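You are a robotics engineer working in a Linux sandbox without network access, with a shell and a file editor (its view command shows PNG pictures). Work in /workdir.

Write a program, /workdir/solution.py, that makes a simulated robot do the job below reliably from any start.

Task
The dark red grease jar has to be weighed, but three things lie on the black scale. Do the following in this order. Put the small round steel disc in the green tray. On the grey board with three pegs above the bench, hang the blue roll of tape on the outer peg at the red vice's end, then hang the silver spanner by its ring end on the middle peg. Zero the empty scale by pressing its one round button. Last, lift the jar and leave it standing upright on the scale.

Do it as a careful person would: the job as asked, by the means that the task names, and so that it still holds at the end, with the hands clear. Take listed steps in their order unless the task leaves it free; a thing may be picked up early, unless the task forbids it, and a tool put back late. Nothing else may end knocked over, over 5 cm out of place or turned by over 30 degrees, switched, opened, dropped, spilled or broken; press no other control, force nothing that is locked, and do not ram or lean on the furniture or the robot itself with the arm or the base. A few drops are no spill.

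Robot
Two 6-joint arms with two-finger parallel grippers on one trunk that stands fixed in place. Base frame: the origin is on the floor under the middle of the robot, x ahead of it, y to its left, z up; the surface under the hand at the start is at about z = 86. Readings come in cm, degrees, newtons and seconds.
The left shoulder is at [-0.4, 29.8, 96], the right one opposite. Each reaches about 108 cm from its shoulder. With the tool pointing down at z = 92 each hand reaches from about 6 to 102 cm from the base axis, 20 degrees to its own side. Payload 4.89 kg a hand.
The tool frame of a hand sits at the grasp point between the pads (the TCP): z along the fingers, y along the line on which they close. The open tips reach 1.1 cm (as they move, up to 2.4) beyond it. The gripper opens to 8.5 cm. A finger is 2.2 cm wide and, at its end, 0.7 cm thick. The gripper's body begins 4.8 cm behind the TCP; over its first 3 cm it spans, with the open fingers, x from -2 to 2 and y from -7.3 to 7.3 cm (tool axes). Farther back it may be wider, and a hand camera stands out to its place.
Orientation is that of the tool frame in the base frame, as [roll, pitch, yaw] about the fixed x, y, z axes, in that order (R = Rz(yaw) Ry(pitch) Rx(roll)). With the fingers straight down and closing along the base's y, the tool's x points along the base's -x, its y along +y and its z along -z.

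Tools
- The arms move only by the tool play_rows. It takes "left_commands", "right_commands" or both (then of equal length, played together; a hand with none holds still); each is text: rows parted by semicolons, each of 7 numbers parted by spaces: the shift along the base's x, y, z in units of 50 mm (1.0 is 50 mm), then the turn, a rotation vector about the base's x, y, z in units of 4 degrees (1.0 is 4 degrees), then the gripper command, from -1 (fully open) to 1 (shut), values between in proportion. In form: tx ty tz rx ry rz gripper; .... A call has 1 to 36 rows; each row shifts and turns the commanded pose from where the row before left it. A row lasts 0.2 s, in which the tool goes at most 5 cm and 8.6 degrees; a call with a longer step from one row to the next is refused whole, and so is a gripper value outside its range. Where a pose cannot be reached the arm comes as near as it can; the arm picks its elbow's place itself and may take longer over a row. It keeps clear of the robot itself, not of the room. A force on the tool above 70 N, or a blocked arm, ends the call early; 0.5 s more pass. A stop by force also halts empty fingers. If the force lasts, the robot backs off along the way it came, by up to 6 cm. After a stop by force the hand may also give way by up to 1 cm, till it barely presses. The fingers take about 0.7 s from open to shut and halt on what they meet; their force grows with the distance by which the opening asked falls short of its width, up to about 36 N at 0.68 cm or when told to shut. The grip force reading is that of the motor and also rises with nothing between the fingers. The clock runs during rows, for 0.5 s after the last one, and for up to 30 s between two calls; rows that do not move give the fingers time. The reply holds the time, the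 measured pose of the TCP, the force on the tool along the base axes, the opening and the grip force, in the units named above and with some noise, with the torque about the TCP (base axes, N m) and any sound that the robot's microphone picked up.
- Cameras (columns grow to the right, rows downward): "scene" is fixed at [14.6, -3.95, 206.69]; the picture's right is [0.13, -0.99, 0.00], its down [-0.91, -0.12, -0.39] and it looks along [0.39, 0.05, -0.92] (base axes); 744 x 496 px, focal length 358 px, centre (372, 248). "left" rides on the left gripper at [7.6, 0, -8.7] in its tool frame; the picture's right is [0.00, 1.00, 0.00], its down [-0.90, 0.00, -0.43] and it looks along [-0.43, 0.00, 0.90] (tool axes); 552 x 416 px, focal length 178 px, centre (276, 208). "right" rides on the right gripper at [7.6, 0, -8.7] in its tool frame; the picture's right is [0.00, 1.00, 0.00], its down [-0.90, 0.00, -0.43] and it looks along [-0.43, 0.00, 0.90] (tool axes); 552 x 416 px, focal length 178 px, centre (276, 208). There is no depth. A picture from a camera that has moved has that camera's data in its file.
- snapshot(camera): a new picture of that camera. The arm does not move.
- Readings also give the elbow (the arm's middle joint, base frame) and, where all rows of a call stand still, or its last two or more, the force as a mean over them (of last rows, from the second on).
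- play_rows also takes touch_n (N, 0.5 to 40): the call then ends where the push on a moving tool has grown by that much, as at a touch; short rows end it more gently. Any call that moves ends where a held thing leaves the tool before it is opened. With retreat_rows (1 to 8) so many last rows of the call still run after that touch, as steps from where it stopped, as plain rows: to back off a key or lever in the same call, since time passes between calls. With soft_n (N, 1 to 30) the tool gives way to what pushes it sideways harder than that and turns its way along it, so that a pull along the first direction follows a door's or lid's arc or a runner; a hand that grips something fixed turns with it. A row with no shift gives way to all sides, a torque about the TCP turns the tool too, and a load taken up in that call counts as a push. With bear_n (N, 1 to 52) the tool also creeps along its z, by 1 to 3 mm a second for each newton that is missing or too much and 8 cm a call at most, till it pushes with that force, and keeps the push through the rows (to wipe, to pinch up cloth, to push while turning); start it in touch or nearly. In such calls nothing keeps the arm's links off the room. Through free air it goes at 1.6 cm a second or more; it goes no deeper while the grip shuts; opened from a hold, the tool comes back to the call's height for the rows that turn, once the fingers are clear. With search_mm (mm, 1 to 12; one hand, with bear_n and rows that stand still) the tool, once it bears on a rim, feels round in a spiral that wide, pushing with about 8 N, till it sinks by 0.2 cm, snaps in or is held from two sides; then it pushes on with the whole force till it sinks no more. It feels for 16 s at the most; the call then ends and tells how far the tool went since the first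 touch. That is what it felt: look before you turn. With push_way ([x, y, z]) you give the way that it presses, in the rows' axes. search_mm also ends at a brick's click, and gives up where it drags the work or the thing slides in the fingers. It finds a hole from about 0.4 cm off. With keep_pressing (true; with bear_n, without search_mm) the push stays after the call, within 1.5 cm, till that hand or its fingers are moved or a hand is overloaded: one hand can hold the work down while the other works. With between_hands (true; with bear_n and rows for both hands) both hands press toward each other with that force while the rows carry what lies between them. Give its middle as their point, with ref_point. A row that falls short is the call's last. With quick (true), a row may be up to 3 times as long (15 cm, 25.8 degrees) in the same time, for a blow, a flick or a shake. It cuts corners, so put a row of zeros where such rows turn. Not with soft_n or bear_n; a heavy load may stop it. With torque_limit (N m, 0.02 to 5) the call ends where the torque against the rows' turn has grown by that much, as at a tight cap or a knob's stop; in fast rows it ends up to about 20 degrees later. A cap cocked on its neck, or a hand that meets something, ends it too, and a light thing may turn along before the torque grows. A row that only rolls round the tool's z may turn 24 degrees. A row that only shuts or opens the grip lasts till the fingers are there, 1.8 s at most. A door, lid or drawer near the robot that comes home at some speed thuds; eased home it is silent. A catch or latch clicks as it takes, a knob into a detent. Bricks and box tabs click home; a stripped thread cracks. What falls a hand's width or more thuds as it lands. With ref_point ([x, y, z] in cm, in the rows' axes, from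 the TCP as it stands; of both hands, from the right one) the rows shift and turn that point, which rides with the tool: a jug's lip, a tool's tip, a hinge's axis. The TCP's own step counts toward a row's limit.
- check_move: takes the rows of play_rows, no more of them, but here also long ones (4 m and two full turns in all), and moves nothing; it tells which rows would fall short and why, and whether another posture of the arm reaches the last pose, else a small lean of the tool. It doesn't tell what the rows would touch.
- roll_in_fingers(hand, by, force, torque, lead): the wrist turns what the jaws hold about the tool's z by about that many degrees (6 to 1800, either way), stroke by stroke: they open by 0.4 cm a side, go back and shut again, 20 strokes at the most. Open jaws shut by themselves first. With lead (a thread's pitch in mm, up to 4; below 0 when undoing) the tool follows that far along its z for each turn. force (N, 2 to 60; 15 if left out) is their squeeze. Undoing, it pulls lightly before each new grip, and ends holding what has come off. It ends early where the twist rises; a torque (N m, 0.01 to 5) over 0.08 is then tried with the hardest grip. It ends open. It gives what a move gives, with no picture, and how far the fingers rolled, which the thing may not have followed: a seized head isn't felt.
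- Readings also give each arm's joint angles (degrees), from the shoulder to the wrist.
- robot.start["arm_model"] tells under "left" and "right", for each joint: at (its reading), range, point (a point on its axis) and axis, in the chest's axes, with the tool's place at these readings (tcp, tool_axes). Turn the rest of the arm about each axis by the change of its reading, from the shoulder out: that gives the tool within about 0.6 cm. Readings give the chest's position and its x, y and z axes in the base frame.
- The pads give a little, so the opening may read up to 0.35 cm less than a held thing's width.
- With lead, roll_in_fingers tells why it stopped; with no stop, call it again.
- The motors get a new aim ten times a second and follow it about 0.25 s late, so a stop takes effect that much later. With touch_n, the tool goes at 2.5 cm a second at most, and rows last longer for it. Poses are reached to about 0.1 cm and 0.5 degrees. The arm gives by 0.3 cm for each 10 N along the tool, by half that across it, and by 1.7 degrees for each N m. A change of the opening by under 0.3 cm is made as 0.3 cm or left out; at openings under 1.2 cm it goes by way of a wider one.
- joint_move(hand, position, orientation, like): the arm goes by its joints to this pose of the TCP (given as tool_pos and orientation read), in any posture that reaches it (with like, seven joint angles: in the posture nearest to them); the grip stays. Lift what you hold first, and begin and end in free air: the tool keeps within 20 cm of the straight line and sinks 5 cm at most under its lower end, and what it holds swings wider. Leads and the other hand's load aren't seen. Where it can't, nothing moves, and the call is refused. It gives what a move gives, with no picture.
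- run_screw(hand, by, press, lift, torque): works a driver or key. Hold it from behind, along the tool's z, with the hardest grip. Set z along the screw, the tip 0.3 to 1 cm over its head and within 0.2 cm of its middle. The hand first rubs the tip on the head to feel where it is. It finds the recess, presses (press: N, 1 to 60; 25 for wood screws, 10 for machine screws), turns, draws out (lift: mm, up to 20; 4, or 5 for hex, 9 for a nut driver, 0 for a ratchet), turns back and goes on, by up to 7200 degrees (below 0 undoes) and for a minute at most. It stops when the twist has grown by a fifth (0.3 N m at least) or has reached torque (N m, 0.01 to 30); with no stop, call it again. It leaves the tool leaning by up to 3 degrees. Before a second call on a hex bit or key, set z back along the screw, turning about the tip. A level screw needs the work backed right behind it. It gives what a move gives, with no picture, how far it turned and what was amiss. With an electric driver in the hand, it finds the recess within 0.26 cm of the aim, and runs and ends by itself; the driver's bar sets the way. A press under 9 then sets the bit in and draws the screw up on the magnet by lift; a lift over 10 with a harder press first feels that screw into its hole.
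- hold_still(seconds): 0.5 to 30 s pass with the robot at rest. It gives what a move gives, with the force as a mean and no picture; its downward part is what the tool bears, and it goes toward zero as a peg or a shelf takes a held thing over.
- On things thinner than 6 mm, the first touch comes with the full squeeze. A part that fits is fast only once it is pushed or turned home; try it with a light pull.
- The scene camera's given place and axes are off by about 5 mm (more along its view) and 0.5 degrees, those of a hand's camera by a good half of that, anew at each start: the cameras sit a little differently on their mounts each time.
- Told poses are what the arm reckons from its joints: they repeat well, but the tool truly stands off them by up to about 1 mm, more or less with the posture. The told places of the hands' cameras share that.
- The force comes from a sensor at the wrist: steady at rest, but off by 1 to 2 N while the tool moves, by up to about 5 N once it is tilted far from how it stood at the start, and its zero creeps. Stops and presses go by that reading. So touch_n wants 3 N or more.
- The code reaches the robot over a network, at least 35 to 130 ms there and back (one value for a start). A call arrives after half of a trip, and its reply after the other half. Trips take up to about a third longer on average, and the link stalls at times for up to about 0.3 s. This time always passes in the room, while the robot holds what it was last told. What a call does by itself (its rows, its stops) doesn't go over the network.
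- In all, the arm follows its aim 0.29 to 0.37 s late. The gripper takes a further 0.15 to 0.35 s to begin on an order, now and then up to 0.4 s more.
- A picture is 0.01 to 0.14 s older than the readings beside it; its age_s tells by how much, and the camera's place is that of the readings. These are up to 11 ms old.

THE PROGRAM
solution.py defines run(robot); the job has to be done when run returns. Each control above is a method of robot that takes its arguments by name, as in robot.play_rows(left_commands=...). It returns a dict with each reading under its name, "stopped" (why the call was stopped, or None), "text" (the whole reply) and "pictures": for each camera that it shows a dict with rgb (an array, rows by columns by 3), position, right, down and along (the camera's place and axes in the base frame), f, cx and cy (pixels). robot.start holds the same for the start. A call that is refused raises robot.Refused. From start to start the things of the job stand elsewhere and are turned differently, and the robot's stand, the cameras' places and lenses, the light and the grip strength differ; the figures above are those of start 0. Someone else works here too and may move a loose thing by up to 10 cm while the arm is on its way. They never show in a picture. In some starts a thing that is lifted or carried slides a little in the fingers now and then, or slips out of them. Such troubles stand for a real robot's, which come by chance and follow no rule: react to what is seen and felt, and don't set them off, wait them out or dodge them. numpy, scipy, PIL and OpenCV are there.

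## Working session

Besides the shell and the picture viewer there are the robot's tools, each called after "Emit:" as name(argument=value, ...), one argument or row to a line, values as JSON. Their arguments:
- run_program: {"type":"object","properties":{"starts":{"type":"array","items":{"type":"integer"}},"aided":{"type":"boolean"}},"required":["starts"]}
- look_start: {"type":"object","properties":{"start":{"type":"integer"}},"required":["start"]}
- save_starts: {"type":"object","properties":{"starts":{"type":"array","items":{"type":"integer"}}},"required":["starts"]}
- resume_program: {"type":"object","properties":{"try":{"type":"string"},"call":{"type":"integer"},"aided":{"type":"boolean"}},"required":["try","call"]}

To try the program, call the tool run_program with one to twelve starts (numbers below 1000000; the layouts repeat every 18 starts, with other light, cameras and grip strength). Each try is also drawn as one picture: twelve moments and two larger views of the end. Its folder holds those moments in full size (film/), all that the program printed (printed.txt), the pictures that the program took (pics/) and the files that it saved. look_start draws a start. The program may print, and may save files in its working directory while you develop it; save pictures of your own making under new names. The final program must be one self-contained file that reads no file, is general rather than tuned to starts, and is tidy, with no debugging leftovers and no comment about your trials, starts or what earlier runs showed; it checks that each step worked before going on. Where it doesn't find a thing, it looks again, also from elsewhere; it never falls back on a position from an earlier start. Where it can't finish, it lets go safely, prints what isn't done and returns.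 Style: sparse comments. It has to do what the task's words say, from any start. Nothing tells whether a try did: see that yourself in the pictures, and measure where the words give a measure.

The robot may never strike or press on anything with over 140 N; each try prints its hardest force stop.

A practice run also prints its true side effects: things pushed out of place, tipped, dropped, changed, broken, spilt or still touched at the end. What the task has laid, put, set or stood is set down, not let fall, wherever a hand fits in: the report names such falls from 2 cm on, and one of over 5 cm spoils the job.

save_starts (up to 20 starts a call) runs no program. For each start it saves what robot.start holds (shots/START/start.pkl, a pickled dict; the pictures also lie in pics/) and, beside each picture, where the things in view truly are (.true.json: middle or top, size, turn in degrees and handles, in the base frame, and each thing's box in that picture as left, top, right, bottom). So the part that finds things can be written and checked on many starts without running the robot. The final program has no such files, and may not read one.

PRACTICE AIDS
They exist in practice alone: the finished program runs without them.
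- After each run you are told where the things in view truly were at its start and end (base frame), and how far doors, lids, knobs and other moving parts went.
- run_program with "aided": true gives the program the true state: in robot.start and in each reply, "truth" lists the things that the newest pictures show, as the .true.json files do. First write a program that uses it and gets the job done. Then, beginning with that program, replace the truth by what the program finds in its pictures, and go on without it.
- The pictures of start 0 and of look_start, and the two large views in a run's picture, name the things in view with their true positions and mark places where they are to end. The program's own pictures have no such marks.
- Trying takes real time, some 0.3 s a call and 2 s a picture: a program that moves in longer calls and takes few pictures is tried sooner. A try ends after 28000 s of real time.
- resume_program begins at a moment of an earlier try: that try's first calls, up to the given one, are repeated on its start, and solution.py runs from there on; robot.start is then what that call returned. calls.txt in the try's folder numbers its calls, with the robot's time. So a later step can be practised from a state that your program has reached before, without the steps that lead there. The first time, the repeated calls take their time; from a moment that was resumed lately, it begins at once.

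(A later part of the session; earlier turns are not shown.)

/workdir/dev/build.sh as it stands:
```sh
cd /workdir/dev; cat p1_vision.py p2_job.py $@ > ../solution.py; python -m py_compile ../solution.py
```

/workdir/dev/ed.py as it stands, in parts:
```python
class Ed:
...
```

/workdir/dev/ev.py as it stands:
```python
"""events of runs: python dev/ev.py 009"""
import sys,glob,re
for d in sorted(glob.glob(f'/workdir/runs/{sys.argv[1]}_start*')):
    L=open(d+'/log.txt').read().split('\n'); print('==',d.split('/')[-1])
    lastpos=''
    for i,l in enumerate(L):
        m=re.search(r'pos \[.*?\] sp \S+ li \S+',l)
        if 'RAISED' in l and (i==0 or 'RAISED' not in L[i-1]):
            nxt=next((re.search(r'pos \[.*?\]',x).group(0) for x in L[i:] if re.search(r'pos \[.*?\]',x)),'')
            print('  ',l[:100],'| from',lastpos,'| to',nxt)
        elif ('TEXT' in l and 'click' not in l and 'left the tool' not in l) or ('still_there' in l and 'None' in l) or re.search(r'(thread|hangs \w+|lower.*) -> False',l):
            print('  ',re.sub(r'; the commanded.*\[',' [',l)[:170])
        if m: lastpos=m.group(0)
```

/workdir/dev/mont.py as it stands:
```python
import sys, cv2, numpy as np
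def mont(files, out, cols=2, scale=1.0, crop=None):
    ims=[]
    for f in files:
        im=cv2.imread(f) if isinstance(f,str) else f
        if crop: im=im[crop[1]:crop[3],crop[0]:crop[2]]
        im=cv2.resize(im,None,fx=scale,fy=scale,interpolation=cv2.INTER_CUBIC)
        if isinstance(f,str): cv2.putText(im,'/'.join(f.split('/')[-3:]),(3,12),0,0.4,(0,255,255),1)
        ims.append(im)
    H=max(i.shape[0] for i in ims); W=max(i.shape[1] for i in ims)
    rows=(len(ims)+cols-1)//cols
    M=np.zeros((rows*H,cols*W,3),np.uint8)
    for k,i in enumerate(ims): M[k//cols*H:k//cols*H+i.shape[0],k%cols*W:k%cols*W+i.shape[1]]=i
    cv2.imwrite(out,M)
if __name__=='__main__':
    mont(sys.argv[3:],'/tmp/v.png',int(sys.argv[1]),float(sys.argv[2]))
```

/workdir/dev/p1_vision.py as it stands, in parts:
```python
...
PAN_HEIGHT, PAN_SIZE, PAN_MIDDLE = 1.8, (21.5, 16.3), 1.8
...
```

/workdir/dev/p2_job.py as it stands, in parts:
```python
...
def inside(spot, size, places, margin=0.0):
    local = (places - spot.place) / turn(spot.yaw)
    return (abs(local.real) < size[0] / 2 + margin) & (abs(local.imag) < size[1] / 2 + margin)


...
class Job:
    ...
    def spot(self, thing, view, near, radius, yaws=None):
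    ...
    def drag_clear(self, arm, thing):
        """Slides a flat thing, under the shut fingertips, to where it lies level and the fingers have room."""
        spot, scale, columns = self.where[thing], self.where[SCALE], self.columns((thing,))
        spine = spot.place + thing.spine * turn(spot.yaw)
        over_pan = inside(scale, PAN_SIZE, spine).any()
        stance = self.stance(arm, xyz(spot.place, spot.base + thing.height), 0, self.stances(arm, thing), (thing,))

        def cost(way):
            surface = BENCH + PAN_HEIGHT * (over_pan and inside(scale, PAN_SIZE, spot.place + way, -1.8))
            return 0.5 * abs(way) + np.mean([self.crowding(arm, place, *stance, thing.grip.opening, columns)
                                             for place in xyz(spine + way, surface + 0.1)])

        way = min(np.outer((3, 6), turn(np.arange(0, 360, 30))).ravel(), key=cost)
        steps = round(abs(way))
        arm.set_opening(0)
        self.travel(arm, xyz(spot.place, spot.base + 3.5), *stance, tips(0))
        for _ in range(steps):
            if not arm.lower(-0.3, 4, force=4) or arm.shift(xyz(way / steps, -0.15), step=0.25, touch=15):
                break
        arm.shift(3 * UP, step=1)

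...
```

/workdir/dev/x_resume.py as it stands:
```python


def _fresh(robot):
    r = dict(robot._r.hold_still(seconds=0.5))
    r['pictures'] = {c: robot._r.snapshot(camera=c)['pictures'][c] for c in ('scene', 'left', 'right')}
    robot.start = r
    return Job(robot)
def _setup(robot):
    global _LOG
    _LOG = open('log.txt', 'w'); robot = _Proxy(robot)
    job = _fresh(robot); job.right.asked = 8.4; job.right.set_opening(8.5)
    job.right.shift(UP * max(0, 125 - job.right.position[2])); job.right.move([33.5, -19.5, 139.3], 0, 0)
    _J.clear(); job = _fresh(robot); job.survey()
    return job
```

```bash
cd /workdir; cat dev/p1_vision.py
```

```text
"""Clears the scale, zeroes it and stands the grease jar on it. Lengths are in cm, angles in degrees."""
import contextlib
import copy
import functools
from collections import namedtuple

import cv2
import numpy as np
from scipy import fft, ndimage, optimize
from scipy.spatial.transform import Rotation

BENCH = 86.0
UP = np.array([0.0, 0.0, 1.0])

# Log of red/green and blue/green relative to the bench mat, and the spread allowed in each.
TINTS = {'mat': (0, 0, 0.11, 0.09), 'grey': (0.2, 0.13, 0.1, 0.1), 'blue': (-0.06, 0.57, 0.2, 0.16),
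         'tan': (0.3, -0.03, 0.18, 0.17), 'maroon': (0.68, 0.19, 0.3, 0.11), 'green': (-0.33, -0.25, 0.2, 0.16),
         'red': (1.2, 0.05, 0.3, 0.15), 'board': (0.13, 0.16, 0.09, 0.08)}


# ---------------------------------------------------------------- shapes (points in a plane are complex numbers)

Term = namedtuple('Term', 'feature height points weights')
Spot = namedtuple('Spot', 'score place yaw base')


def turn(degrees):
    return np.exp(1j * np.radians(degrees))


def xyz(place, z):
    return np.stack(np.broadcast_arrays(np.real(place), np.imag(place), z), -1).astype(float)


def flat(points):
    return points[..., 0] + 1j * points[..., 1]


def arc(radius, centre=0, start=0, end=360):
    normals = turn(np.linspace(start, end, 2 * int(4 + radius * (end - start) / 15) + 1)[1::2])
    return centre + radius * normals, normals


def line(a, b):
    count = int(3 + 3 * abs(b - a))
    return np.linspace(a, b, count) + 0j, np.full(count, 1j * (b - a) / abs(b - a))


def join(*curves):
    return tuple(np.concatenate(part) for part in zip(*curves))


def flanks(a, b):
    return join(line(a, b), line(np.conj(a), np.conj(b)))


def box(length, width, centre=0, corner=0.0):
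    a, b = length / 2, width / 2
    sides = (a, b - corner, 1), (a, b - corner, -1), (b, a - corner, 1j), (b, a - corner, -1j)
    return join(*(line(centre + (p + q * 1j) * way, centre + (p - q * 1j) * way) for p, q, way in sides))


def term(feature, height, weight, *curves):
    points, normals = join(*curves)
    return Term(feature, height, points, weight * (normals ** 2 if feature == 'edge' else abs(normals)) / len(points))


def merged(shape):
    layers = dict.fromkeys(part[:2] for part in shape)
    return [Term(*layer, *join(*(part[2:] for part in shape if part[:2] == layer))) for layer in layers]


PAN_HEIGHT, PAN_SIZE, PAN_MIDDLE = 1.8, (21.5, 16.3), 1.8
DISPLAY_AT, BUTTON_AT = -8.3, -8.6 - 5.5j
TRAY_SIZE, TRAY_FLOOR, TRAY_RIM = (11.0, 10.0), 0.4, 3.0
JAR_HEIGHT, JAR_RADIUS = 15.0, 5.0
RING_AT = 7.5

DISPLAY_SHAPE = [term('edge', PAN_HEIGHT, 1.0, box(2.4, 6.0))]
SCALE_SHAPE = [term('edge', PAN_HEIGHT, 0.3, box(*PAN_SIZE, corner=2)),
               term('edge', PAN_HEIGHT, 0.15, box(2.4, 6.0, DISPLAY_AT)),
               term('bright', PAN_HEIGHT, 0.1, box(1.6, 5, DISPLAY_AT)),
               term('grey', PAN_HEIGHT, 0.15, box(19.5, 14.3, corner=1), box(12, 8)),
               term('dark', PAN_HEIGHT, 0.1, box(19.5, 14.3, corner=1), box(12, 8)),
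               term('mat', PAN_HEIGHT / 2, 0.2, box(25, 20, corner=3))]
BUTTON_SHAPE = [term('edge', 0.25, 0.5, arc(0.8)),
                term('bright', 0.25, 0.5, line(-0.4, 0.4), line(0.4 - 0.3j, 0.4 + 0.3j))]
TRAY_SHAPE = [term('edge', TRAY_RIM, 0.35, box(*TRAY_SIZE, corner=1)),
              term('green', TRAY_RIM, 0.45, box(9.6, 8.6), box(6, 5)),
              term('mat', TRAY_RIM / 2, 0.2, box(15, 14, corner=2))]
JAR_SHAPE = [term('edge', JAR_HEIGHT, 0.3, arc(2.0)),
             term('edge', 11.3, 0.1, arc(4.1)),
             term('maroon', JAR_HEIGHT, 0.1, arc(1.5)),
             term('maroon', 11, 0.25, arc(3.8)),
             term('maroon', 6, 0.2, arc(4.2)),
             term('maroon', JAR_HEIGHT, -0.25, arc(7.5))]
BELLY_SHAPE = [term('edge', 8.5, 0.5, arc(4.87)),
               term('maroon', 8.5, 0.5, arc(4.47)),
               term('maroon', 8.5, -0.5, arc(5.27))]
DISC_SHAPE = [term('edge', 1.0, 0.85, arc(1.56)),
              term('edge', 1.0, -0.5, arc(1.0), arc(2.2)),
              term('bright', 1.0, 0.25, arc(1.25), arc(0.8)),
              term('blue', 1.9, -0.3, arc(2.6))]
TAPE_SHAPE = [term('edge', 1.9, 0.35, arc(2.05), arc(3.1)),
              term('blue', 1.9, 0.45, arc(2.4), arc(2.8)),
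              term('tan', 1.9, 0.2, arc(1.85))]
SHAFT = join(flanks(-5.3 + 0.84j, -1 + 0.66j), flanks(-1 + 0.66j, 6.1 + 0.62j))
JAW = join(arc(1.48, -7.35, 45, 120), arc(1.48, -7.35, -120, -45))
SPANNER_SHAPE = [term('edge', 0.65, 0.19, arc(1.1, RING_AT, -140, 140)),
                 term('edge', 0.65, 0.25, arc(0.66, RING_AT)),
                 term('edge', 0.65, 0.28, SHAFT),
                 term('edge', 0.65, 0.18, JAW),
                 term('edge', 0.65, 0.1, *(line(x - 0.4j, x + 0.4j) for x in range(-4, 6))),
                 term('grey', 0.65, 0.05, line(-6, 6)),
                 term('dark', 0.65, -0.15, line(-6, 6)),
                 term('bright', 0.65, 0.16, line(-6, 6), arc(0.95, -7.3, -120, 120)),
                 term('bright', 0.65, -0.1, flanks(-5 + 1.4j, 6 + 1.15j))]
HUNG_SPANNER_SHAPE = [term('edge', 0.65, 0.3, arc(1.05, RING_AT, -140, 140), arc(0.66, RING_AT)),
                      term('edge', 0.65, 0.45, SHAFT),
                      term('edge', 0.65, 0.15, JAW),
                      term('grey', 0.65, 0.1, line(-6, 6))]


# ---------------------------------------------------------------- seeing

def mat_colour(picture):
    rgb = cv2.blur(picture['rgb'].astype(np.float32), (3, 3)).reshape(-1, 3) + 1
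    lead = np.log(rgb[:, 1] ** 2 / (rgb[:, 0] * rgb[:, 2]))
    lit = rgb[:, 1] > 45
    greenish = lit & (lead > 0.65 * np.percentile(lead[lit], 92))
    return np.median(rgb[greenish], 0)


def tint(rgb, name):
    rgb = cv2.GaussianBlur(rgb, (0, 0), 0.7)
    if name == 'dark':
        return np.clip((0.85 - rgb.max(2)) / 0.35, 0, 1)
    if name == 'bright':
        return tint(rgb, 'grey') ** 0.3 * np.clip((rgb[..., 1] - 0.6) / 0.6, 0, 1)
    red, blue, red_spread, blue_spread = TINTS[name]
    off = ((np.log(rgb[..., 0] / rgb[..., 1]) - red) / red_spread) ** 2 \
        + ((np.log(rgb[..., 2] / rgb[..., 1]) - blue) / blue_spread) ** 2
    return 1 / (1 + off ** 3)


def edges(rgb):
    """Edge normals at twice their angle, so that either contrast counts; about 1 long on a clear edge."""
    root = cv2.GaussianBlur(np.sqrt(rgb), (0, 0), 0.9)
    grey = root.mean(2, keepdims=True)
    rows, columns = np.gradient(np.dstack([grey, 2 * (root - grey)]), axis=(0, 1))
    field = ((rows + 1j * columns) ** 2).sum(2)
    strength = np.abs(field).astype(np.float32)
    return field / np.sqrt((strength + 1e-9) * (cv2.dilate(strength, np.ones((5, 5))) + 0.012 ** 2))


class View:
    """A picture and its camera. Colours are relative to the mat; `hidden` are convex bodies that block the view."""

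    def __init__(self, picture, mat, hidden=()):
        self.origin = np.array(picture['position'], float)
        self.axes = np.array([picture['down'], picture['right'], picture['along']], float)
        self.focal, self.centre = picture['f'], np.array([picture['cy'], picture['cx']]) - 0.5
        self.rgb = (picture['rgb'] / mat + 0.04).astype(np.float32)
        self.clear = np.ones(self.rgb.shape[:2], np.uint8)
        for corners in hidden:
            cv2.fillConvexPoly(self.clear, cv2.convexHull(self.pixels(corners)[:, ::-1].astype(np.int32)), 0)

    def edges(self):
        field = edges(self.rgb)
        return np.dstack([field.real, field.imag]).astype(np.float32)

    def pixels(self, points):
        local = (points - self.origin) @ self.axes.T
        return self.centre + self.focal * local[..., :2] / np.maximum(local[..., 2:], 0.01)

    def sample(self, image, points):
        at = self.pixels(points).astype(np.float32).reshape(len(points), -1, 2)
        values = cv2.remap(image, at[..., 1], at[..., 0], cv2.INTER_LINEAR, borderMode=cv2.BORDER_REPLICATE)
        seen = cv2.remap(self.clear, at[..., 1], at[..., 0], cv2.INTER_NEAREST)
        return values.reshape(points.shape[:-1] + image.shape[2:]), seen.reshape(points.shape[:-1])

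    def within(self, origin, axes):
        """The same view, with its camera given in another frame."""
        other = copy.copy(self)
        other.origin, other.axes = (self.origin - origin) @ axes, self.axes @ axes
        return other


def plan(views, feature, points):
    """A feature on a level grid of points, as a mean over the views that show them."""
    total = count = 0
    for view in views:
        rgb, seen = view.sample(view.rgb, points)
        total = total + seen * (edges(rgb) if feature == 'edge' else tint(rgb, feature))
        count = count + seen
    return total / np.maximum(count, 1)


def grid(centre, half, step):
    ticks = np.arange(-round(half / step), round(half / step) + 1) * step
    return centre + ticks[:, None] + 1j * ticks


def match(views, shape, near, radius, base, step, yaws=(0,), allowed=None):
    """The best pose, within a radius, of a shape that stands on a level surface."""
    shape = merged(shape)
    extent = max(abs(part.points).max() for part in shape)
    cells = grid(near, radius + extent + 2 * step, step)
    maps = [plan(views, part.feature, xyz(cells, base + part.height)) for part in shape]
    size = (fft.next_fast_len(len(cells)),) * 2
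    spectra = [fft.fft2(layer.astype(np.complex64), size) for layer in maps]
    valid = (abs(cells - near) <= radius) & (True if allowed is None else allowed(cells))
    if not valid.any():
        return Spot(0.0, near, 0.0, base)

    def posed(part, yaw):
        return part.points * turn(yaw) / step, part.weights * (turn(2 * yaw) if part.feature == 'edge' else 1)

    def best_at(yaw):
        total = 0
        for part, spectrum in zip(shape, spectra):
            points, weights = posed(part, yaw)
            kernel = np.zeros(size, np.complex64)
            np.add.at(kernel, (np.rint(points.real).astype(int), np.rint(points.imag).astype(int)), weights)
            total = total + spectrum * fft.fft2(kernel).conj()
        scores = fft.ifft2(total).real[:len(cells), :len(cells)][valid]
        return scores.max(), cells[valid][scores.argmax()], yaw

    def misfit(pose):
        total = 0
        for part, layer in zip(shape, maps):
            points, weights = posed(part, pose[2] if len(yaws) > 1 else yaws[0])
            points += (pose[0] + 1j * pose[1] - cells[0, 0]) / step
            total -= (ndimage.map_coordinates(layer, [points.real, points.imag], order=1) * weights.conj()).real.sum()
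        return total

    def polish(place, yaw):
        simplex = np.array([place.real, place.imag, yaw]) + np.vstack([np.zeros(3), np.diag([step, step, 1.5])])
        fit = optimize.minimize(misfit, simplex[0], method='Nelder-Mead',
                                options=dict(initial_simplex=simplex, xatol=0.02, fatol=1e-3))
        pose = fit.x if abs(fit.x[0] + 1j * fit.x[1] - place) < 4 * step else simplex[0]
        return Spot(-misfit(pose), pose[0] + 1j * pose[1], pose[2] if len(yaws) > 1 else yaws[0], base)

    rough = sorted(map(best_at, yaws), key=lambda found: -found[0])
    return best(polish(place, yaw) for _, place, yaw in rough[:4])


def best(spots):
    return max(spots, key=lambda spot: spot.score)


def fit_outline(views, outline, start, spread):
    """Moves an outline in space until it lies on the edges in all views. Gives the score and the place."""
    place = start
    for steps in (np.linspace(-1, 1, 21) * spread, np.linspace(-0.1, 0.1, 11) * spread):
        places = place + np.stack(np.meshgrid(steps, steps, steps), -1).reshape(-1, 3)
        scores = 0
        for view in views:
            points, tangents = outline(view.origin - place)
            along = flat(view.pixels(place + points + 0.01 * tangents) - view.pixels(place + points))
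            values, seen = view.sample(view.edges, places[:, None] + points)
            scores = scores - (seen * (flat(values) * (abs(along) / along) ** 2).real).mean(1) / len(views)
        place = places[scores.argmax()]
    return scores.max(), place


def circle(centre, axis, radius, count):
    """Points and tangents of a circle whose axis lies in the x-z plane."""
    angles = np.linspace(0, 2 * np.pi, count, endpoint=False)[:, None]
    side = np.array([0.0, 1.0, 0.0])
    first = np.cross(axis, side)
    return (centre + radius * (np.cos(angles) * first + np.sin(angles) * side),
            np.cos(angles) * side - np.sin(angles) * first)


# A peg, from the end of its upturned tip.
PEG_BEND, PEG_FOOT, PEG_RADIUS = np.array([1.35, 0, -0.95]), np.array([8.1, 0, -0.95]), 0.3
PEG_SLOPE = PEG_BEND / np.linalg.norm(PEG_BEND)


def peg_outline(eye):
    def sides(a, b, count):
        out = np.cross(b - a, eye - a)
        out *= PEG_RADIUS / np.linalg.norm(out)
        return [(np.linspace(a, b, count) + side * out, np.tile(b - a, (count, 1))) for side in (1, -1)]

    return join(circle(np.zeros(3), PEG_SLOPE, PEG_RADIUS, 20), circle(PEG_FOOT, np.array([1.0, 0, 0]), 0.9, 12),
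                *sides(0.2 * PEG_BEND, 0.9 * PEG_BEND, 6), *sides(PEG_BEND + [0.4, 0, 0], PEG_FOOT - [2, 0, 0], 14))


Hoop = namedtuple('Hoop', 'radii thickness lever')
TAPE_HOOP, SPANNER_HOOP = Hoop((1.72, 2.05, 3.1), 1.9, 0.0), Hoop((0.755, 1.02), 0.84, 3.7)
Hold = namedtuple('Hold', 'score middle pivot')


def fit_hoop(view, hoop, start, pivot, spread):
    """A held hoop, in the tool's axes, that has pivoted between the pads by the given angle."""
    axis = Rotation.from_euler('y', pivot, degrees=True).apply(UP)
    half = axis * hoop.thickness / 2

    def outline(eye):
        far, tangents = circle(half, axis, hoop.radii[0], 32)
        shown = ((eye - far) * (far - half)).sum(1) < 0
        return join((far[shown], tangents[shown]), *(circle(-half, axis, radius, 32) for radius in hoop.radii))

    return Hold(*fit_outline([view], outline, start, spread), pivot)


def track_hoop(view, hoop, last, turns, spread):
    """How a hoop sits in the fingers now; of like fits, the one nearest to how it sat before."""
    def reach(pivot):
        return hoop.lever * np.array([np.cos(np.radians(pivot)), 0, -np.sin(np.radians(pivot))])

    holds = [fit_hoop(view, hoop, last.middle - reach(last.pivot) + reach(pivot), pivot, spread)
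             for pivot in last.pivot + np.arange(-turns, turns + 1, 4)]
    return max(holds, key=lambda hold: hold.score - 0.05 * (hold.middle - last.middle)[2] ** 2
               - 1e-4 * (hold.pivot - last.pivot) ** 2)


def text_width(view, scale):
    """How wide the writing on the scale's display is."""
    expected = scale.place + DISPLAY_AT * turn(scale.yaw)
    panel = match([view], DISPLAY_SHAPE, expected, 1.5, scale.base, 0.08, (scale.yaw,))
    across = np.linspace(-2.7, 2.7, 109)
    cells = panel.place + (np.linspace(-0.7, 0.8, 16)[:, None] + 1j * across) * turn(scale.yaw)
    shade = view.sample(view.rgb, xyz(cells, scale.base + PAN_HEIGHT))[0].mean(2)
    paper = ndimage.maximum_filter1d(shade.max(0), 15)
    ink = 1 - np.sort(shade, 0)[:3].mean(0) / paper
    return np.ptp(across[ink >= 0.5 * ink.max()]) if panel.score > 0.45 else None


def find_pegs(views):
    """The tips of three evenly spaced pegs on a board that faces the robot, from right to left, and a score."""
    step = 0.4
    axes = np.arange(70, 115, step), np.arange(-50, 50, step), np.arange(BENCH + 30, BENCH + 62, step)
    cells = np.stack(np.meshgrid(*axes, indexing='ij'), -1).astype(np.float32)
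    marks = []
    for view in views:
        back = cv2.medianBlur(np.uint8(np.clip(view.rgb * 100, 1, 255)), 21).astype(np.float32) / 100
        odd = np.clip(cv2.GaussianBlur(abs(np.log(view.rgb / back)).mean(2), (0, 0), 0.8) / 0.2, 0, 1)
        values, seen = view.sample((odd * tint(back, 'board') * (1 - tint(view.rgb, 'blue'))).astype(np.float32), cells)
        marks.append(values * seen)
    marks = np.prod(marks, 0) ** (1 / len(views))
    body = np.vstack([np.linspace(0 * PEG_BEND, PEG_BEND, 3), np.linspace(PEG_BEND, PEG_FOOT, 12)])
    collar = PEG_FOOT + [[0, 0.5, 0], [0, -0.5, 0], [0, 0, 0.5], [0, 0, -0.5]]
    air = np.vstack([body[:-3] + [0, 1.4, 0], body[:-3] - [0, 1.4, 0], [[-1.5, 0, 0.5], [-2.5, 0, -0.9]]])

    def mean_over(points):
        return sum(np.roll(marks, -np.rint(p / step).astype(int), (0, 1, 2)) for p in points) / len(points)

    single = 0.7 * mean_over(body) + 0.3 * mean_over(collar) - mean_over(air)
    loose = ndimage.maximum_filter(single, 3)
    options = []
    for gap in range(int(9 / step), int(25 / step)):
        triple = single + np.roll(loose, gap, 1) + np.roll(loose, -gap, 1)
        options.append((triple.max() / 3, gap * step, triple.argmax()))
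    score, gap, index = max(options)
    return score, cells.reshape(-1, 3)[index] + np.outer([-1, 0, 1], [0, gap, 0])


def carve(views, cells):
    """An upper bound on the height of what stands on the bench: space in front of bare mat is empty."""
    space = xyz(cells[..., None], BENCH + np.arange(23))
    empty = np.zeros(space.shape[:-1], bool)
    for view in views:
        bare = cv2.erode(cv2.medianBlur(np.uint8(tint(view.rgb, 'mat') > 0.4), 5), np.ones((5, 5)))
        empty |= np.multiply(*view.sample(bare, space)) > 0
    patches, _ = ndimage.label(ndimage.binary_opening(empty[..., 0], np.ones((3, 3))))
    mat = np.argwhere(patches == 1 + np.bincount(patches.ravel(), minlength=2)[1:].argmax())
    bench = cv2.fillConvexPoly(np.zeros(cells.shape, np.uint8), cv2.convexHull(mat[:, ::-1].astype(np.int32)), 1)
    return np.cumprod(~empty, 2).sum(2) * ndimage.binary_erosion(bench)
```

```bash
cd /workdir/dev; cat ed.py; python - <<'E'
from ed import Ed
with Ed('p2_job.py') as rep:
    rep("over_pan = inside(scale, PAN_SIZE, spine).any()", "over_pan = inside(scale, PAN_SIZE, spot.place, 0.8)")
E
sed -i 's/^SEED = .*/SEED = 2/' x_a.py; cd ..; sh dev/build.sh p3_log.py x_resume.py x_a.py; ls runs | tail -5
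```

```text
class Ed:
    def __init__(s,p): s.p='/workdir/dev/'+p; s.s=open(s.p).read()
    def __call__(s,a,b):
        assert s.s.count(a)==1,(s.s.count(a),a); s.s=s.s.replace(a,b)
    def __enter__(s): return s
    def __exit__(s,t,*a):
        if t is None: open(s.p,'w').write(s.s)
025_start119
025_start127
026_start109
027_start109
028_start109
```

Emit:
resume_program(
  try="025_start109",
  call=160,
  aided=true,
)

```text
start 109: the program ran to its end; ended at 649 s after 230 calls; force stops 0; side effects: none; picture: runs/029_start109/film.png
truly, at the start (base frame, cm): steel setting disc middle [39.5, -7.2, 88.3], turned 180.0 degrees; green pass tray middle [64.6, -18.9, 87.5], turned 165.0 degrees; insulating tape middle [41.3, -0.5, 88.7], turned -90.0 degrees; right peg top [98.0, -12.0, 132.3], turned -90.0 degrees; spanner middle [51.3, -3.0, 88.2], turned -79.0 degrees; middle peg top [98.0, 4.0, 132.3], turned -90.0 degrees; parts scale tare button middle [34.4, -10.0, 87.9], slid to -0.0 (shut 0.0, open 0.2); grease jar middle [44.5, 17.6, 93.5], turned 152.0 degrees; parts scale pan top [44.8, -4.5, 87.8], turned -90.0 degrees
truly, at the end (base frame, cm): steel setting disc middle [64.6, -19.1, 86.9], turned 61.0 degrees; green pass tray middle [64.6, -18.9, 87.5], turned 165.0 degrees; insulating tape middle [97.4, -12.0, 130.6], turned 90.0 degrees; right peg top [98.0, -12.0, 132.3], turned -90.0 degrees; spanner middle [57.1, -1.5, 87.2], turned -110.0 degrees; middle peg top [98.0, 4.0, 132.3], turned -90.0 degrees; parts scale tare button middle [34.4, -10.0, 87.9], slid to -0.0 (shut 0.0, open 0.2); grease jar middle [44.5, 17.6, 93.5], turned 152.0 degrees; parts scale pan top [44.8, -4.5, 87.8], turned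 -90.0 degrees; vice jaw middle [87.0, -41.1, 93.0], slid to -0.0 (shut 0.0, open 8.0); vice screw bar middle [87.0, -48.5, 90.6], turned to -0.0 degrees (shut 0.0, open 200.0); blue rag middle [59.9, -34.5, 86.3], its own corners [[54.0, -29.5, 86.1], [53.9, -30.1, 86.3], [54.1, -30.1, 86.5], [54.4, -29.6, 86.6]], 27% lying open; gauge plunger middle [75.0, 1.0, 98.5], slid to -0.0 (shut 0.0, open 4.0)
truly, parts that move: parts scale tare button slides from 0 (shut) to 2 (open) mm: -0 at the start, -0 to -0 on the way, -0 at the end; gauge plunger slides from 0 (shut) to 40 (open) mm: -0 at the start, -0 to -0 on the way, -0 at the end; vice jaw slides from 0 (shut) to 80 (open) mm: -0 at the start, -0 to -0 on the way, -0 at the end; vice screw bar turns from 0 (shut) to 200 (open) degrees: -0 at the start, -0 to -0 on the way, -0 at the end; throttle knob turns from -90 (shut) to 90 (open) degrees: 90 at the start, 90 to 90 on the way, 90 at the end; hand valve lever turns from -20 (shut) to 20 (open) degrees: -20 at the start, -20 to -20 on the way, -20 at the end; test cylinder rod slides from 0 (shut) to 60 (open) mm: 0 at the start, 0 to 0 on the way, 0 at the end; blue release sleeve slides from 0 (shut) to 5 (open) mm: -0 at the start, -0 to -0 on the way, -0 at the end
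Trying again: the hand met something over the spanner.
== 0 call 77 out 0.2 side 0 ([55.8, -1.4, 87.5], -114.0)
Trying again: the hand met something over the spanner.
Trying again: the hand met something over the spanner.
FAILED the spanner was not found ([57.1, -1.5, 87.2], -110.0)
```

```bash
cd /workdir; python dev/ev.py 029 | tail -60; ls runs/029_start109/pics | head -80; cat dev/pics.py dev/p3_log.py
```

```text
== 029_start109
    29 311.9 grasp RAISED Setback('the hand met something over the spanner') | from pos [40.70 -14.59 90.14] sp 182 li 0 | to pos [40.67 -14.63 95.14]
    87 425.7 grasp RAISED Setback('the hand met something over the spanner') | from pos [55.78 -1.29 90.13] sp -115 li 0 | to pos [55.78 -1.25 95.08]
   112 475.3 grasp RAISED Setback('the hand met something over the spanner') | from pos [56.42 -1.28 90.02] sp -110 li 0 | to pos [56.38 -1.27 95.03]
   148 543.2 TEXT None ['right hand out of reach, approached as far as the arm can: row 3 (row 3: joint 3 at its end (1 is at the shoulder); short by 2.3 cm and 0.0 degrees)
   151 545.9 TEXT None ['right hand out of reach, approached as far as the arm can: row 1 (row 1: joint 3 at its end (1 is at the shoulder); short by 1.5 cm and 1.0 degrees)
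   156 556.1 TEXT None ['right hand out of reach, approached as far as the arm can: row 11 (row 11: joint 3 at its end (1 is at the shoulder); short by 2.5 cm and 1.0 degree
   171 577.6 TEXT None ['right hand out of reach, approached as far as the arm can: row 5 (row 5: joint 3 at its end (1 is at the shoulder); short by 0.5 cm and 0.0 degrees)
   178 588.6 TEXT None ['right hand out of reach, approached as far as the arm can: row 5 (row 5: joint 3 at its end (1 is at the shoulder); short by 0.6 cm and 0.0 degrees)
   185 598.7 TEXT None ['right hand out of reach, approached as far as the arm can: row 3 (row 3: joint 3 at its end (1 is at the shoulder); short by 0.9 cm and 0.0 degrees)
   186 599.7 TEXT None ['right hand out of reach, approached as far as the arm can: row 1 (row 1: joint 3 at its end (1 is at the shoulder); short by 1.0 cm and 0.0 degrees)
   200 628.9 TEXT None ['right hand out of reach, approached as far as the arm can: row 22 (row 22: joint 3 at its end (1 is at the shoulder); short by 3.1 cm and 1.0 degree
   201 629.8 TEXT None ['right hand out of reach, approached as far as the arm can: row 1 (row 1: joint 3 at its end (1 is at the shoulder); short by 1.9 cm and 1.0 degrees)
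   204 632.3 TEXT None ['right hand out of reach, approached as far as the arm can: row 1 (row 1: joint 3 at its end (1 is at the shoulder); short by 3.8 cm and 0.0 degrees)
   205 633.3 TEXT None ['right hand out of reach, approached as far as the arm can: row 1 (row 1: joint 3 at its end (1 is at the shoulder); short by 2.0 cm and 0.0 degrees)
   207 634.7 TEXT None ['right hand out of reach, approached as far as the arm can: row 1 (row 1: joint 3 at its end (1 is at the shoulder); short by 2.9 cm and 1.0 degrees)
   208 635.8 TEXT None ['right hand out of reach, approached as far as the arm can: row 2 (row 2: joint 3 at its end (1 is at the shoulder); short by 2.3 cm and 0.0 degrees)
   210 637.2 TEXT None ['right hand out of reach, approached as far as the arm can: row 1 (row 1: joint 3 at its end (1 is at the shoulder); short by 0.7 cm and 0.0 degrees)
193_scene.json
193_scene.png
194_left.json
194_left.png
195_right.json
195_right.png
200_scene.json
200_scene.png
201_left.json
201_left.png
202_right.json
202_right.png
206_right.json
206_right.png
208_right.json
208_right.png
210_right.json
210_right.png
213_right.json
213_right.png
216_right.json
216_right.png
219_right.json
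219_right.png
221_right.json
221_right.png
222_scene.json
222_scene.png
226_right.json
226_right.png
228_right.json
228_right.png
234_right.json
234_right.png
248_right.json
248_right.png
249_scene.json
249_scene.png
253_right.json
253_right.png
255_right.json
255_right.png
270_right.json
270_right.png
272_right.json
272_right.png
282_right.json
282_right.png
283_scene.json
283_scene.png
286_right.json
286_right.png
287_scene.json
287_scene.png
290_right.json
290_right.png
292_right.json
292_right.png
297_right.json
297_right.png
311_right.json
311_right.png
312_scene.json
312_scene.png
316_right.json
316_right.png
318_right.json
318_right.png
323_right.json
323_right.png
337_right.json
337_right.png
338_scene.json
338_scene.png
341_right.json
341_right.png
344_right.json
344_right.png
346_right.json
346_right.png
"""python dev/pics.py run n n n ... -> /tmp/a.png (PIC numbers of the log)"""
import sys,glob; sys.path.insert(0,'/workdir/dev')
from mont import mont
def files(run): return sorted(f for f in glob.glob(f'/workdir/runs/{run}/pics/*.png') if '/000_' not in f)
if __name__=='__main__':
    al=files(sys.argv[1]); ns=[int(a) for a in sys.argv[2:]]
    mont([al[n-1] for n in ns],'/tmp/a.png',3 if len(ns)>4 else 2, 0.8 if len(ns)>4 else 1)


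import pickle as _pickle, inspect as _inspect, time as _time
_LOG = None; _N = [0, 0.0]
def _f(v):
    if isinstance(v, Thing): return v.name
    if isinstance(v, Arm): return v.side
    if isinstance(v, View): return 'V'
    if isinstance(v, (complex, np.complexfloating)): return '(%.2f %.2f)' % (v.real, v.imag)
    if isinstance(v, (float, np.floating)): return '%.2f' % v
    if isinstance(v, np.ndarray) and v.size > 9: return 'arr'
    if isinstance(v, (tuple, list, np.ndarray)): return '[' + ' '.join(_f(x) for x in v) + ']' if len(v) < 10 else 'seq'
    return str(v)[:60]
def _log(*a): print('%3d %5.1f' % tuple(_N), *a, file=_LOG, flush=True)
def _wrap(owner, name, show=(), state=False):
    fn = owner[name] if isinstance(owner, dict) else getattr(owner, name)
    def w(*a, **k):
        try: r = fn(*a, **k)
        except Exception as e:
            _log(name, 'RAISED', repr(e)[:150]); raise
        extra = 'pos %s sp %.0f li %.0f F %s op %.2f' % (_f(a[0].position), a[0].spin, a[0].lift, np.round(a[0].force, 1), a[0].opening) if state else ''
        _log(name, *[_f(a[i]) for i in show if i < len(a)], *(['t%g' % k['touch']] if k.get('touch') else []), '->', _f(r), extra); return r
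    if isinstance(owner, dict): owner[name] = w
    else: setattr(owner, name, w)
_wrap(Arm, 'move', (1,), True); _wrap(Arm, 'set_opening', (1,), True); _wrap(Arm, 'lower', (1, 2))
for _n, _s in (('spot', (1,)), ('still_there', (1,)), ('stance', (2,)), ('measure_peg', ()), ('thread', ()), ('hangs', (2,)), ('grasp', (1, 2)), ('note', (1, 2))): _wrap(Job, _n, _s)
for _n in ('find_pegs', 'track_hoop', 'text_width'): _wrap(globals(), _n)
_fit_hoop = fit_hoop
def fit_hoop(v, h, s, p, spread):
    r = _fit_hoop(v, h, s, p, spread)
    if spread < .35: _log('seated', _f(r))
    return r
_fit_outline = fit_outline
def fit_outline(v, o, s, spread):
    r = _fit_outline(v, o, s, spread)
    if o is peg_outline: _log('peg', _f(r))
    return r
_match = match
def match(views, shape, *a, **k):
    r = _match(views, shape, *a, **k)
    if shape is BUTTON_SHAPE or shape is BELLY_SHAPE or a[2] < 0 or a[1] > 40: _log('match', _f(r))
    return r
class _Proxy:
    def __init__(s, r): s._r = r; s.start = r.start; s.Refused = r.Refused; s.pic = 0
    def __getattr__(s, name):
        def call(**k):
            o = getattr(s._r, name)(**k); _N[0] += 1; _N[1] = o.get('time_s', _N[1])
            if name == 'snapshot': s.pic += 1; _log('PIC', s.pic, k['camera'])
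            notes = [l for l in o['text'].split('\n') if l.startswith('heard') or 'short' in l or 'limit' in l]
            if notes or (o.get('stopped') and 'as much as' not in o['stopped']): _log('TEXT', str(o.get('stopped'))[:120], str(notes)[:200])
            if 'truth' in o and 'right_tool_pos' in o and _J and _J[0].right.load:
                ld = _J[0].right.load; R = Rotation.from_euler('xyz', o['right_orientation'], degrees=True).as_matrix()
                for t in o['truth']:
                    if t['name'].endswith(ld.name): _log('HELD', ld.name, _f((np.array(t.get('centre', t.get('middle'))) - o['right_tool_pos']) @ R), 'op', o['right_opening'])
            return o
        return call
_J = []; _init = Job.__init__
def _init2(self, r): _init(self, r); _J.append(self)
Job.__init__ = _init2
_run = run
def run(robot):
    global _LOG
    _LOG = open('log.txt', 'w'); t = _time.process_time()
    _run(_Proxy(robot)); print('sim %.0f s, cpu %.0f s' % (_N[1], _time.process_time() - t))
```

```bash
cd /workdir; awk '$1>=78 && $1<=150' runs/029_start109/log.txt | grep -v HELD | cut -c1-170
```

```text
 78 410.4 move [57.90 9.27 86.00] -> False pos [55.11 2.18 103.32] sp -112 li -0 F [ 0.1  0.  -0.5] op 3.25
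 79 414.4 move [55.16 2.24 86.00] -> False pos [62.80 2.27 103.34] sp 0 li 0 F [-0.2 -0.9  0. ] op 3.25
 80 414.4 PIC 18 right
 80 414.4 spot spanner -> [0.62 (55.77 -1.17) 65.81 86.00] 
 80 414.4 note spanner [0.62 (55.77 -1.17) 65.81 86.00] -> None 
 81 414.4 PIC 19 scene
 81 414.4 spot jar -> [0.18 (50.22 9.74) 0 86.00] 
 81 414.4 spot jar -> [0.79 (44.48 17.90) 0 86.00] 
 81 414.4 spot tray -> [0.82 (64.26 -18.35) 165.30 86.00] 
 81 414.4 spot tray -> [0.57 (64.84 -18.11) 164.91 86.00] 
 81 414.4 stance [55.77 -1.17 86.00] -> [-114.19 0] 
 81 414.4 set_opening 3.20 -> None pos [62.80 2.27 103.34] sp 0 li 0 F [-0.2 -0.9  0. ] op 3.25
 82 419.6 move [55.77 -1.17 101.03] -> False pos [55.80 -1.16 103.33] sp -114 li 0 F [ 0.1 -0.4 -0.5] op 3.25
 83 421.1 move [55.77 -1.17 91.40] -> False pos [55.76 -1.17 93.68] sp -114 li 0 F [-0.4  0.5  0.3] op 3.25
 84 421.1 PIC 20 right
 84 421.1 still_there spanner -> [0.60 (55.74 -1.25) 65.73 86.00] 
 84 421.1 note spanner [0.60 (55.74 -1.25) 65.73 86.00] -> None 
 85 424.4 move [55.74 -1.25 87.90] t6 -> False pos [55.77 -1.26 90.23] sp -114 li 0 F [ 0.1 -0.1  0.2] op 3.25
 86 424.4 PIC 21 right
 86 424.4 still_there spanner -> [0.58 (55.73 -1.22) 65.29 86.00] 
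 86 424.4 note spanner [0.58 (55.73 -1.22) 65.29 86.00] -> None 
 87 425.7 move [55.73 -1.22 86.60] t6 -> True pos [55.78 -1.29 90.13] sp -115 li 0 F [0. 0. 1.] op 3.25
 87 425.7 grasp RAISED Setback('the hand met something over the spanner')
 88 427.2 move [55.78 -1.29 95.13] -> False pos [55.78 -1.25 95.08] sp -115 li 0 F [-0.4  0.  -1. ] op 3.25
 89 428.9 move [59.00 5.57 86.00] -> False pos [55.81 -1.41 103.33] sp -115 li 0 F [0.2 0.8 0.2] op 3.25
 90 433.1 move [55.73 -1.22 86.00] -> False pos [63.35 -1.24 103.36] sp 0 li 0 F [ 0.7 -0.2  0.5] op 3.25
 91 433.1 PIC 22 right
 91 433.1 spot spanner -> [0.67 (55.75 -1.12) 65.64 86.00] 
 91 433.1 note spanner [0.67 (55.75 -1.12) 65.64 86.00] -> None 
 91 433.1 stance [55.75 -1.12 86.90] -> [-114.36 0] 
 92 435.4 set_opening 0 -> None pos [63.34 -1.24 103.38] sp -0 li -0 F [ 0.6 -0.4  0.3] op 0.00
 93 439.5 move [55.75 -1.12 100.99] -> False pos [55.70 -1.03 103.37] sp -114 li 0 F [ 0.3  0.1 -0.1] op 0.00
 94 441.2 move [55.75 -1.12 89.50] -> False pos [55.81 -1.20 91.88] sp -114 li 0 F [0.6 0.  0.3] op 0.00
 95 445.7 move [55.81 -1.20 87.88] t4 -> True pos [55.78 -1.15 90.32] sp -114 li 0 F [0.9 0.4 1.2] op 0.00
 95 445.7 lower -0.30 4 -> True 
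 96 447.4 move [56.78 -1.15 90.17] t15 -> False pos [56.76 -1.15 90.18] sp -114 li 0 F [ 0.4 -0.2  0.8] op 0.00
 97 448.9 move [56.76 -1.15 86.18] t4 -> True pos [56.75 -1.14 90.11] sp -114 li 0 F [0.7 0.4 1.1] op 0.00
 97 448.9 lower -0.30 4 -> True 
 98 450.6 move [57.75 -1.14 89.96] t15 -> False pos [57.76 -1.17 89.90] sp -114 li 0 F [-0.1 -0.1  0.2] op 0.00
 99 453.1 move [57.76 -1.17 85.90] t4 -> True pos [57.77 -1.15 89.36] sp -114 li 0 F [-0.2  0.2  1. ] op 0.00
 99 453.1 lower -0.30 4 -> True 
100 454.8 move [58.77 -1.15 89.21] t15 -> False pos [58.74 -1.10 89.21] sp -114 li 0 F [-0.2 -0.2  0.8] op 0.00
101 456.3 move [58.74 -1.10 92.21] -> False pos [58.74 -1.16 92.23] sp -114 li 0 F [ 0.   0.2 -0.2] op 0.00
102 458.3 move [61.94 5.77 86.00] -> False pos [58.80 -1.19 103.28] sp -114 li 0 F [ 0.   0.  -0.2] op 0.00
103 462.4 move [55.75 -1.12 86.00] -> False pos [63.40 -1.05 103.30] sp 0 li 0 F [0.2 0.1 0.2] op 0.00
104 462.4 PIC 23 right
104 462.4 spot spanner -> [0.76 (56.37 -1.23) 70.07 86.00] 
104 462.4 note spanner [0.76 (56.37 -1.23) 70.07 86.00] -> None 
105 462.4 PIC 24 scene
105 462.4 spot jar -> [0.15 (50.61 8.06) 0 86.00] 
105 462.4 spot jar -> [0.78 (44.48 17.90) 0 86.00] 
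105 462.4 spot tray -> [0.83 (64.26 -18.44) 164.43 86.00] 
105 462.4 spot tray -> [0.74 (64.70 -18.52) 160.47 86.00] 
105 462.4 stance [56.37 -1.23 86.00] -> [-109.93 0] 
106 465.1 set_opening 3.20 -> None pos [63.41 -1.05 103.30] sp 0 li 0 F [ 0.4 -0.2  0.1] op 3.20
107 469.0 move [56.37 -1.23 100.99] -> False pos [56.32 -1.21 103.34] sp -110 li 0 F [ 1.  -0.7  0.7] op 3.20
108 470.6 move [56.37 -1.23 91.40] -> False pos [56.35 -1.29 93.59] sp -110 li 0 F [0.  0.1 0.4] op 3.20
109 470.6 PIC 25 right
109 470.6 still_there spanner -> [0.64 (56.40 -1.32) 70.18 86.00] 
109 470.6 note spanner [0.64 (56.40 -1.32) 70.18 86.00] -> None 
110 473.8 move [56.40 -1.32 87.90] t6 -> False pos [56.35 -1.28 90.26] sp -110 li 0 F [0.3 0.  0.5] op 3.20
111 473.8 PIC 26 right
111 473.8 still_there spanner -> [0.58 (56.35 -1.30) 69.91 86.00] 
111 473.8 note spanner [0.58 (56.35 -1.30) 69.91 86.00] -> None 
112 475.3 move [56.35 -1.30 86.60] t6 -> True pos [56.42 -1.28 90.02] sp -110 li 0 F [ 0.7 -0.2  1.5] op 3.20
112 475.3 grasp RAISED Setback('the hand met something over the spanner')
113 476.8 move [56.42 -1.28 95.02] -> False pos [56.38 -1.27 95.03] sp -110 li 0 F [ 0.4  0.  -0.2] op 3.20
114 478.6 move [59.09 5.83 86.00] -> False pos [56.51 -1.30 103.27] sp -110 li 0 F [-0.2 -0.5 -0.4] op 3.20
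115 482.5 move [56.35 -1.30 86.00] -> False pos [63.96 -1.28 103.29] sp 0 li 0 F [-0.3 -0.3  0.2] op 3.20
116 482.5 PIC 27 right
116 482.5 spot spanner -> [0.77 (56.34 -1.23) 70.13 86.00] 
116 482.5 note spanner [0.77 (56.34 -1.23) 70.13 86.00] -> None 
116 482.5 stance [56.34 -1.23 86.90] -> [-109.87 0] 
117 484.9 set_opening 0 -> None pos [63.95 -1.28 103.27] sp -0 li 0 F [-0.4 -0.4  0.4] op 0.00
118 488.8 move [56.34 -1.23 100.88] -> False pos [56.19 -1.28 103.28] sp -110 li 0 F [0.7 0.3 0. ] op 0.00
119 490.6 move [56.34 -1.23 89.50] -> False pos [56.41 -1.26 91.86] sp -110 li 0 F [ 0.7 -0.1  1. ] op 0.00
120 495.5 move [56.41 -1.26 87.86] t4 -> True pos [56.43 -1.25 90.12] sp -110 li 0 F [1.2 0.8 0.8] op 0.00
120 495.5 lower -0.30 4 -> True 
121 497.2 move [57.43 -1.25 89.97] t15 -> False pos [57.37 -1.25 89.99] sp -110 li 0 F [ 0.6 -0.1  1.5] op 0.00
122 498.6 move [57.37 -1.25 85.99] t4 -> True pos [57.37 -1.24 89.98] sp -110 li 0 F [0.5 0.2 0.9] op 0.00
122 498.6 lower -0.30 4 -> True 
123 500.4 move [58.37 -1.24 89.83] t15 -> False pos [58.41 -1.24 89.78] sp -110 li 0 F [0.2 0.1 0.3] op 0.00
124 504.3 move [58.41 -1.24 85.78] t4 -> True pos [58.43 -1.23 88.43] sp -110 li 0 F [1. 0. 1.] op 0.00
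124 504.3 lower -0.30 4 -> True 
125 506.0 move [59.43 -1.23 88.28] t15 -> False pos [59.31 -1.21 88.39] sp -110 li 0 F [-3.4 -0.8  5.6] op 0.00
126 507.5 move [59.31 -1.21 91.39] -> False pos [59.40 -1.25 91.27] sp -110 li 0 F [ 0.2  0.1 -0.2] op 0.00
127 509.7 move [61.91 5.93 86.00] -> False pos [59.26 -1.25 103.29] sp -110 li 0 F [-0.2  0.2 -0.3] op 0.00
128 513.6 move [56.34 -1.23 86.00] -> False pos [64.01 -1.19 103.30] sp 0 li 0 F [ 0.5 -0.5 -0.2] op 0.00
129 513.6 PIC 28 right
129 513.6 spot spanner -> [0.33 (57.33 -1.05) 69.78 86.00] 
130 513.6 PIC 29 scene
130 513.6 match [0.50 (43.94 -38.48) 24.76 86.00]
130 513.6 match [0.51 (44.19 -37.91) 24.81 87.80]
131 517.7 move [56.41 -1.16 95.39] -> False pos [63.99 -1.22 112.67] sp 0 li 0 F [ 0.2 -0.6 -0.2] op 0.00
132 520.4 move [44.19 -37.91 95.39] -> False pos [51.81 -37.83 112.72] sp 0 li 0 F [0.2 0.4 0.3] op 0.00
133 520.4 PIC 30 right
133 520.4 spot spanner -> [0.27 (53.60 -42.05) 171.44 86.00] 
134 524.1 move [57.85 8.00 95.45] -> False pos [65.42 8.00 112.75] sp 0 li 0 F [0.3 0.5 0.3] op 0.00
135 525.6 move [57.85 8.00 86.00] -> False pos [65.44 7.99 103.29] sp 0 li 0 F [ 0.4 -0.4  0.2] op 0.00
136 525.6 PIC 31 right
136 525.6 spot spanner -> [0.36 (57.47 -1.29) 70.65 86.00] 
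137 528.2 move [57.85 -12.00 86.00] -> False pos [65.47 -12.00 103.27] sp 0 li 0 F [ 0.   0.1 -0.2] op 0.00
138 528.2 PIC 32 right
138 528.2 spot spanner -> [0.30 (56.64 -2.49) 65.14 86.00] 
139 531.2 move [42.92 8.00 86.00] -> False pos [50.51 7.97 103.31] sp 0 li 0 F [ 0.  -0.6  0.3] op 0.00
140 531.2 PIC 33 right
140 531.2 spot spanner -> [0.31 (44.07 3.41) 0.21 87.80] 
141 533.7 move [42.92 -12.00 86.01] -> False pos [50.55 -12.06 103.25] sp 0 li 0 F [0.  0.3 0.3] op 0.00
142 533.7 PIC 34 right
142 533.7 spot spanner -> [0.27 (36.99 -10.99) 107.12 87.80] 
143 536.3 move [42.92 -12.00 94.25] -> False pos [50.51 -11.97 111.62] sp 0 li 0 F [ 1.1 -0.3 -0.3] op 0.00
144 539.0 move [72.78 8.00 94.25] -> False pos [75.60 8.02 112.89] sp 0 li 15 F [-0.2 -0.3  0.9] op 0.00
145 539.0 PIC 35 right
145 539.0 spot spanner -> [0.43 (75.70 18.91) -90.75 86.00] 
146 541.2 move [75.70 18.91 94.31] -> False pos [71.06 18.92 112.66] sp 0 li 38 F [-0.6  0.5  0.2] op 0.00
147 541.2 PIC 36 right
147 541.2 spot spanner -> [0.43 (75.74 29.50) -89.84 86.00] 
148 543.2 TEXT None ['right hand out of reach, approached as far as the arm can: row 3 (row 3: joint 3 at its end (1 is at the shoulder); short by 2.3 cm and 0.0 degrees)
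148 543.2 move [75.74 29.50 94.38] -> False pos [71.02 27.23 112.65] sp 0 li 38 F [-0.7  0.3  0.1] op 0.00
149 544.4 move [75.74 29.50 90.31] -> False pos [70.93 29.33 108.52] sp 0 li 38 F [-0.2  0.4  0.3] op 0.00
150 544.4 PIC 37 right
150 544.4 spot spanner -> [0.42 (80.31 38.62) 94.29 86.00] 
```

```bash
cd /workdir; python dev/pics.py 029_start109 27 28 31 32
```

```text
(no output)
```

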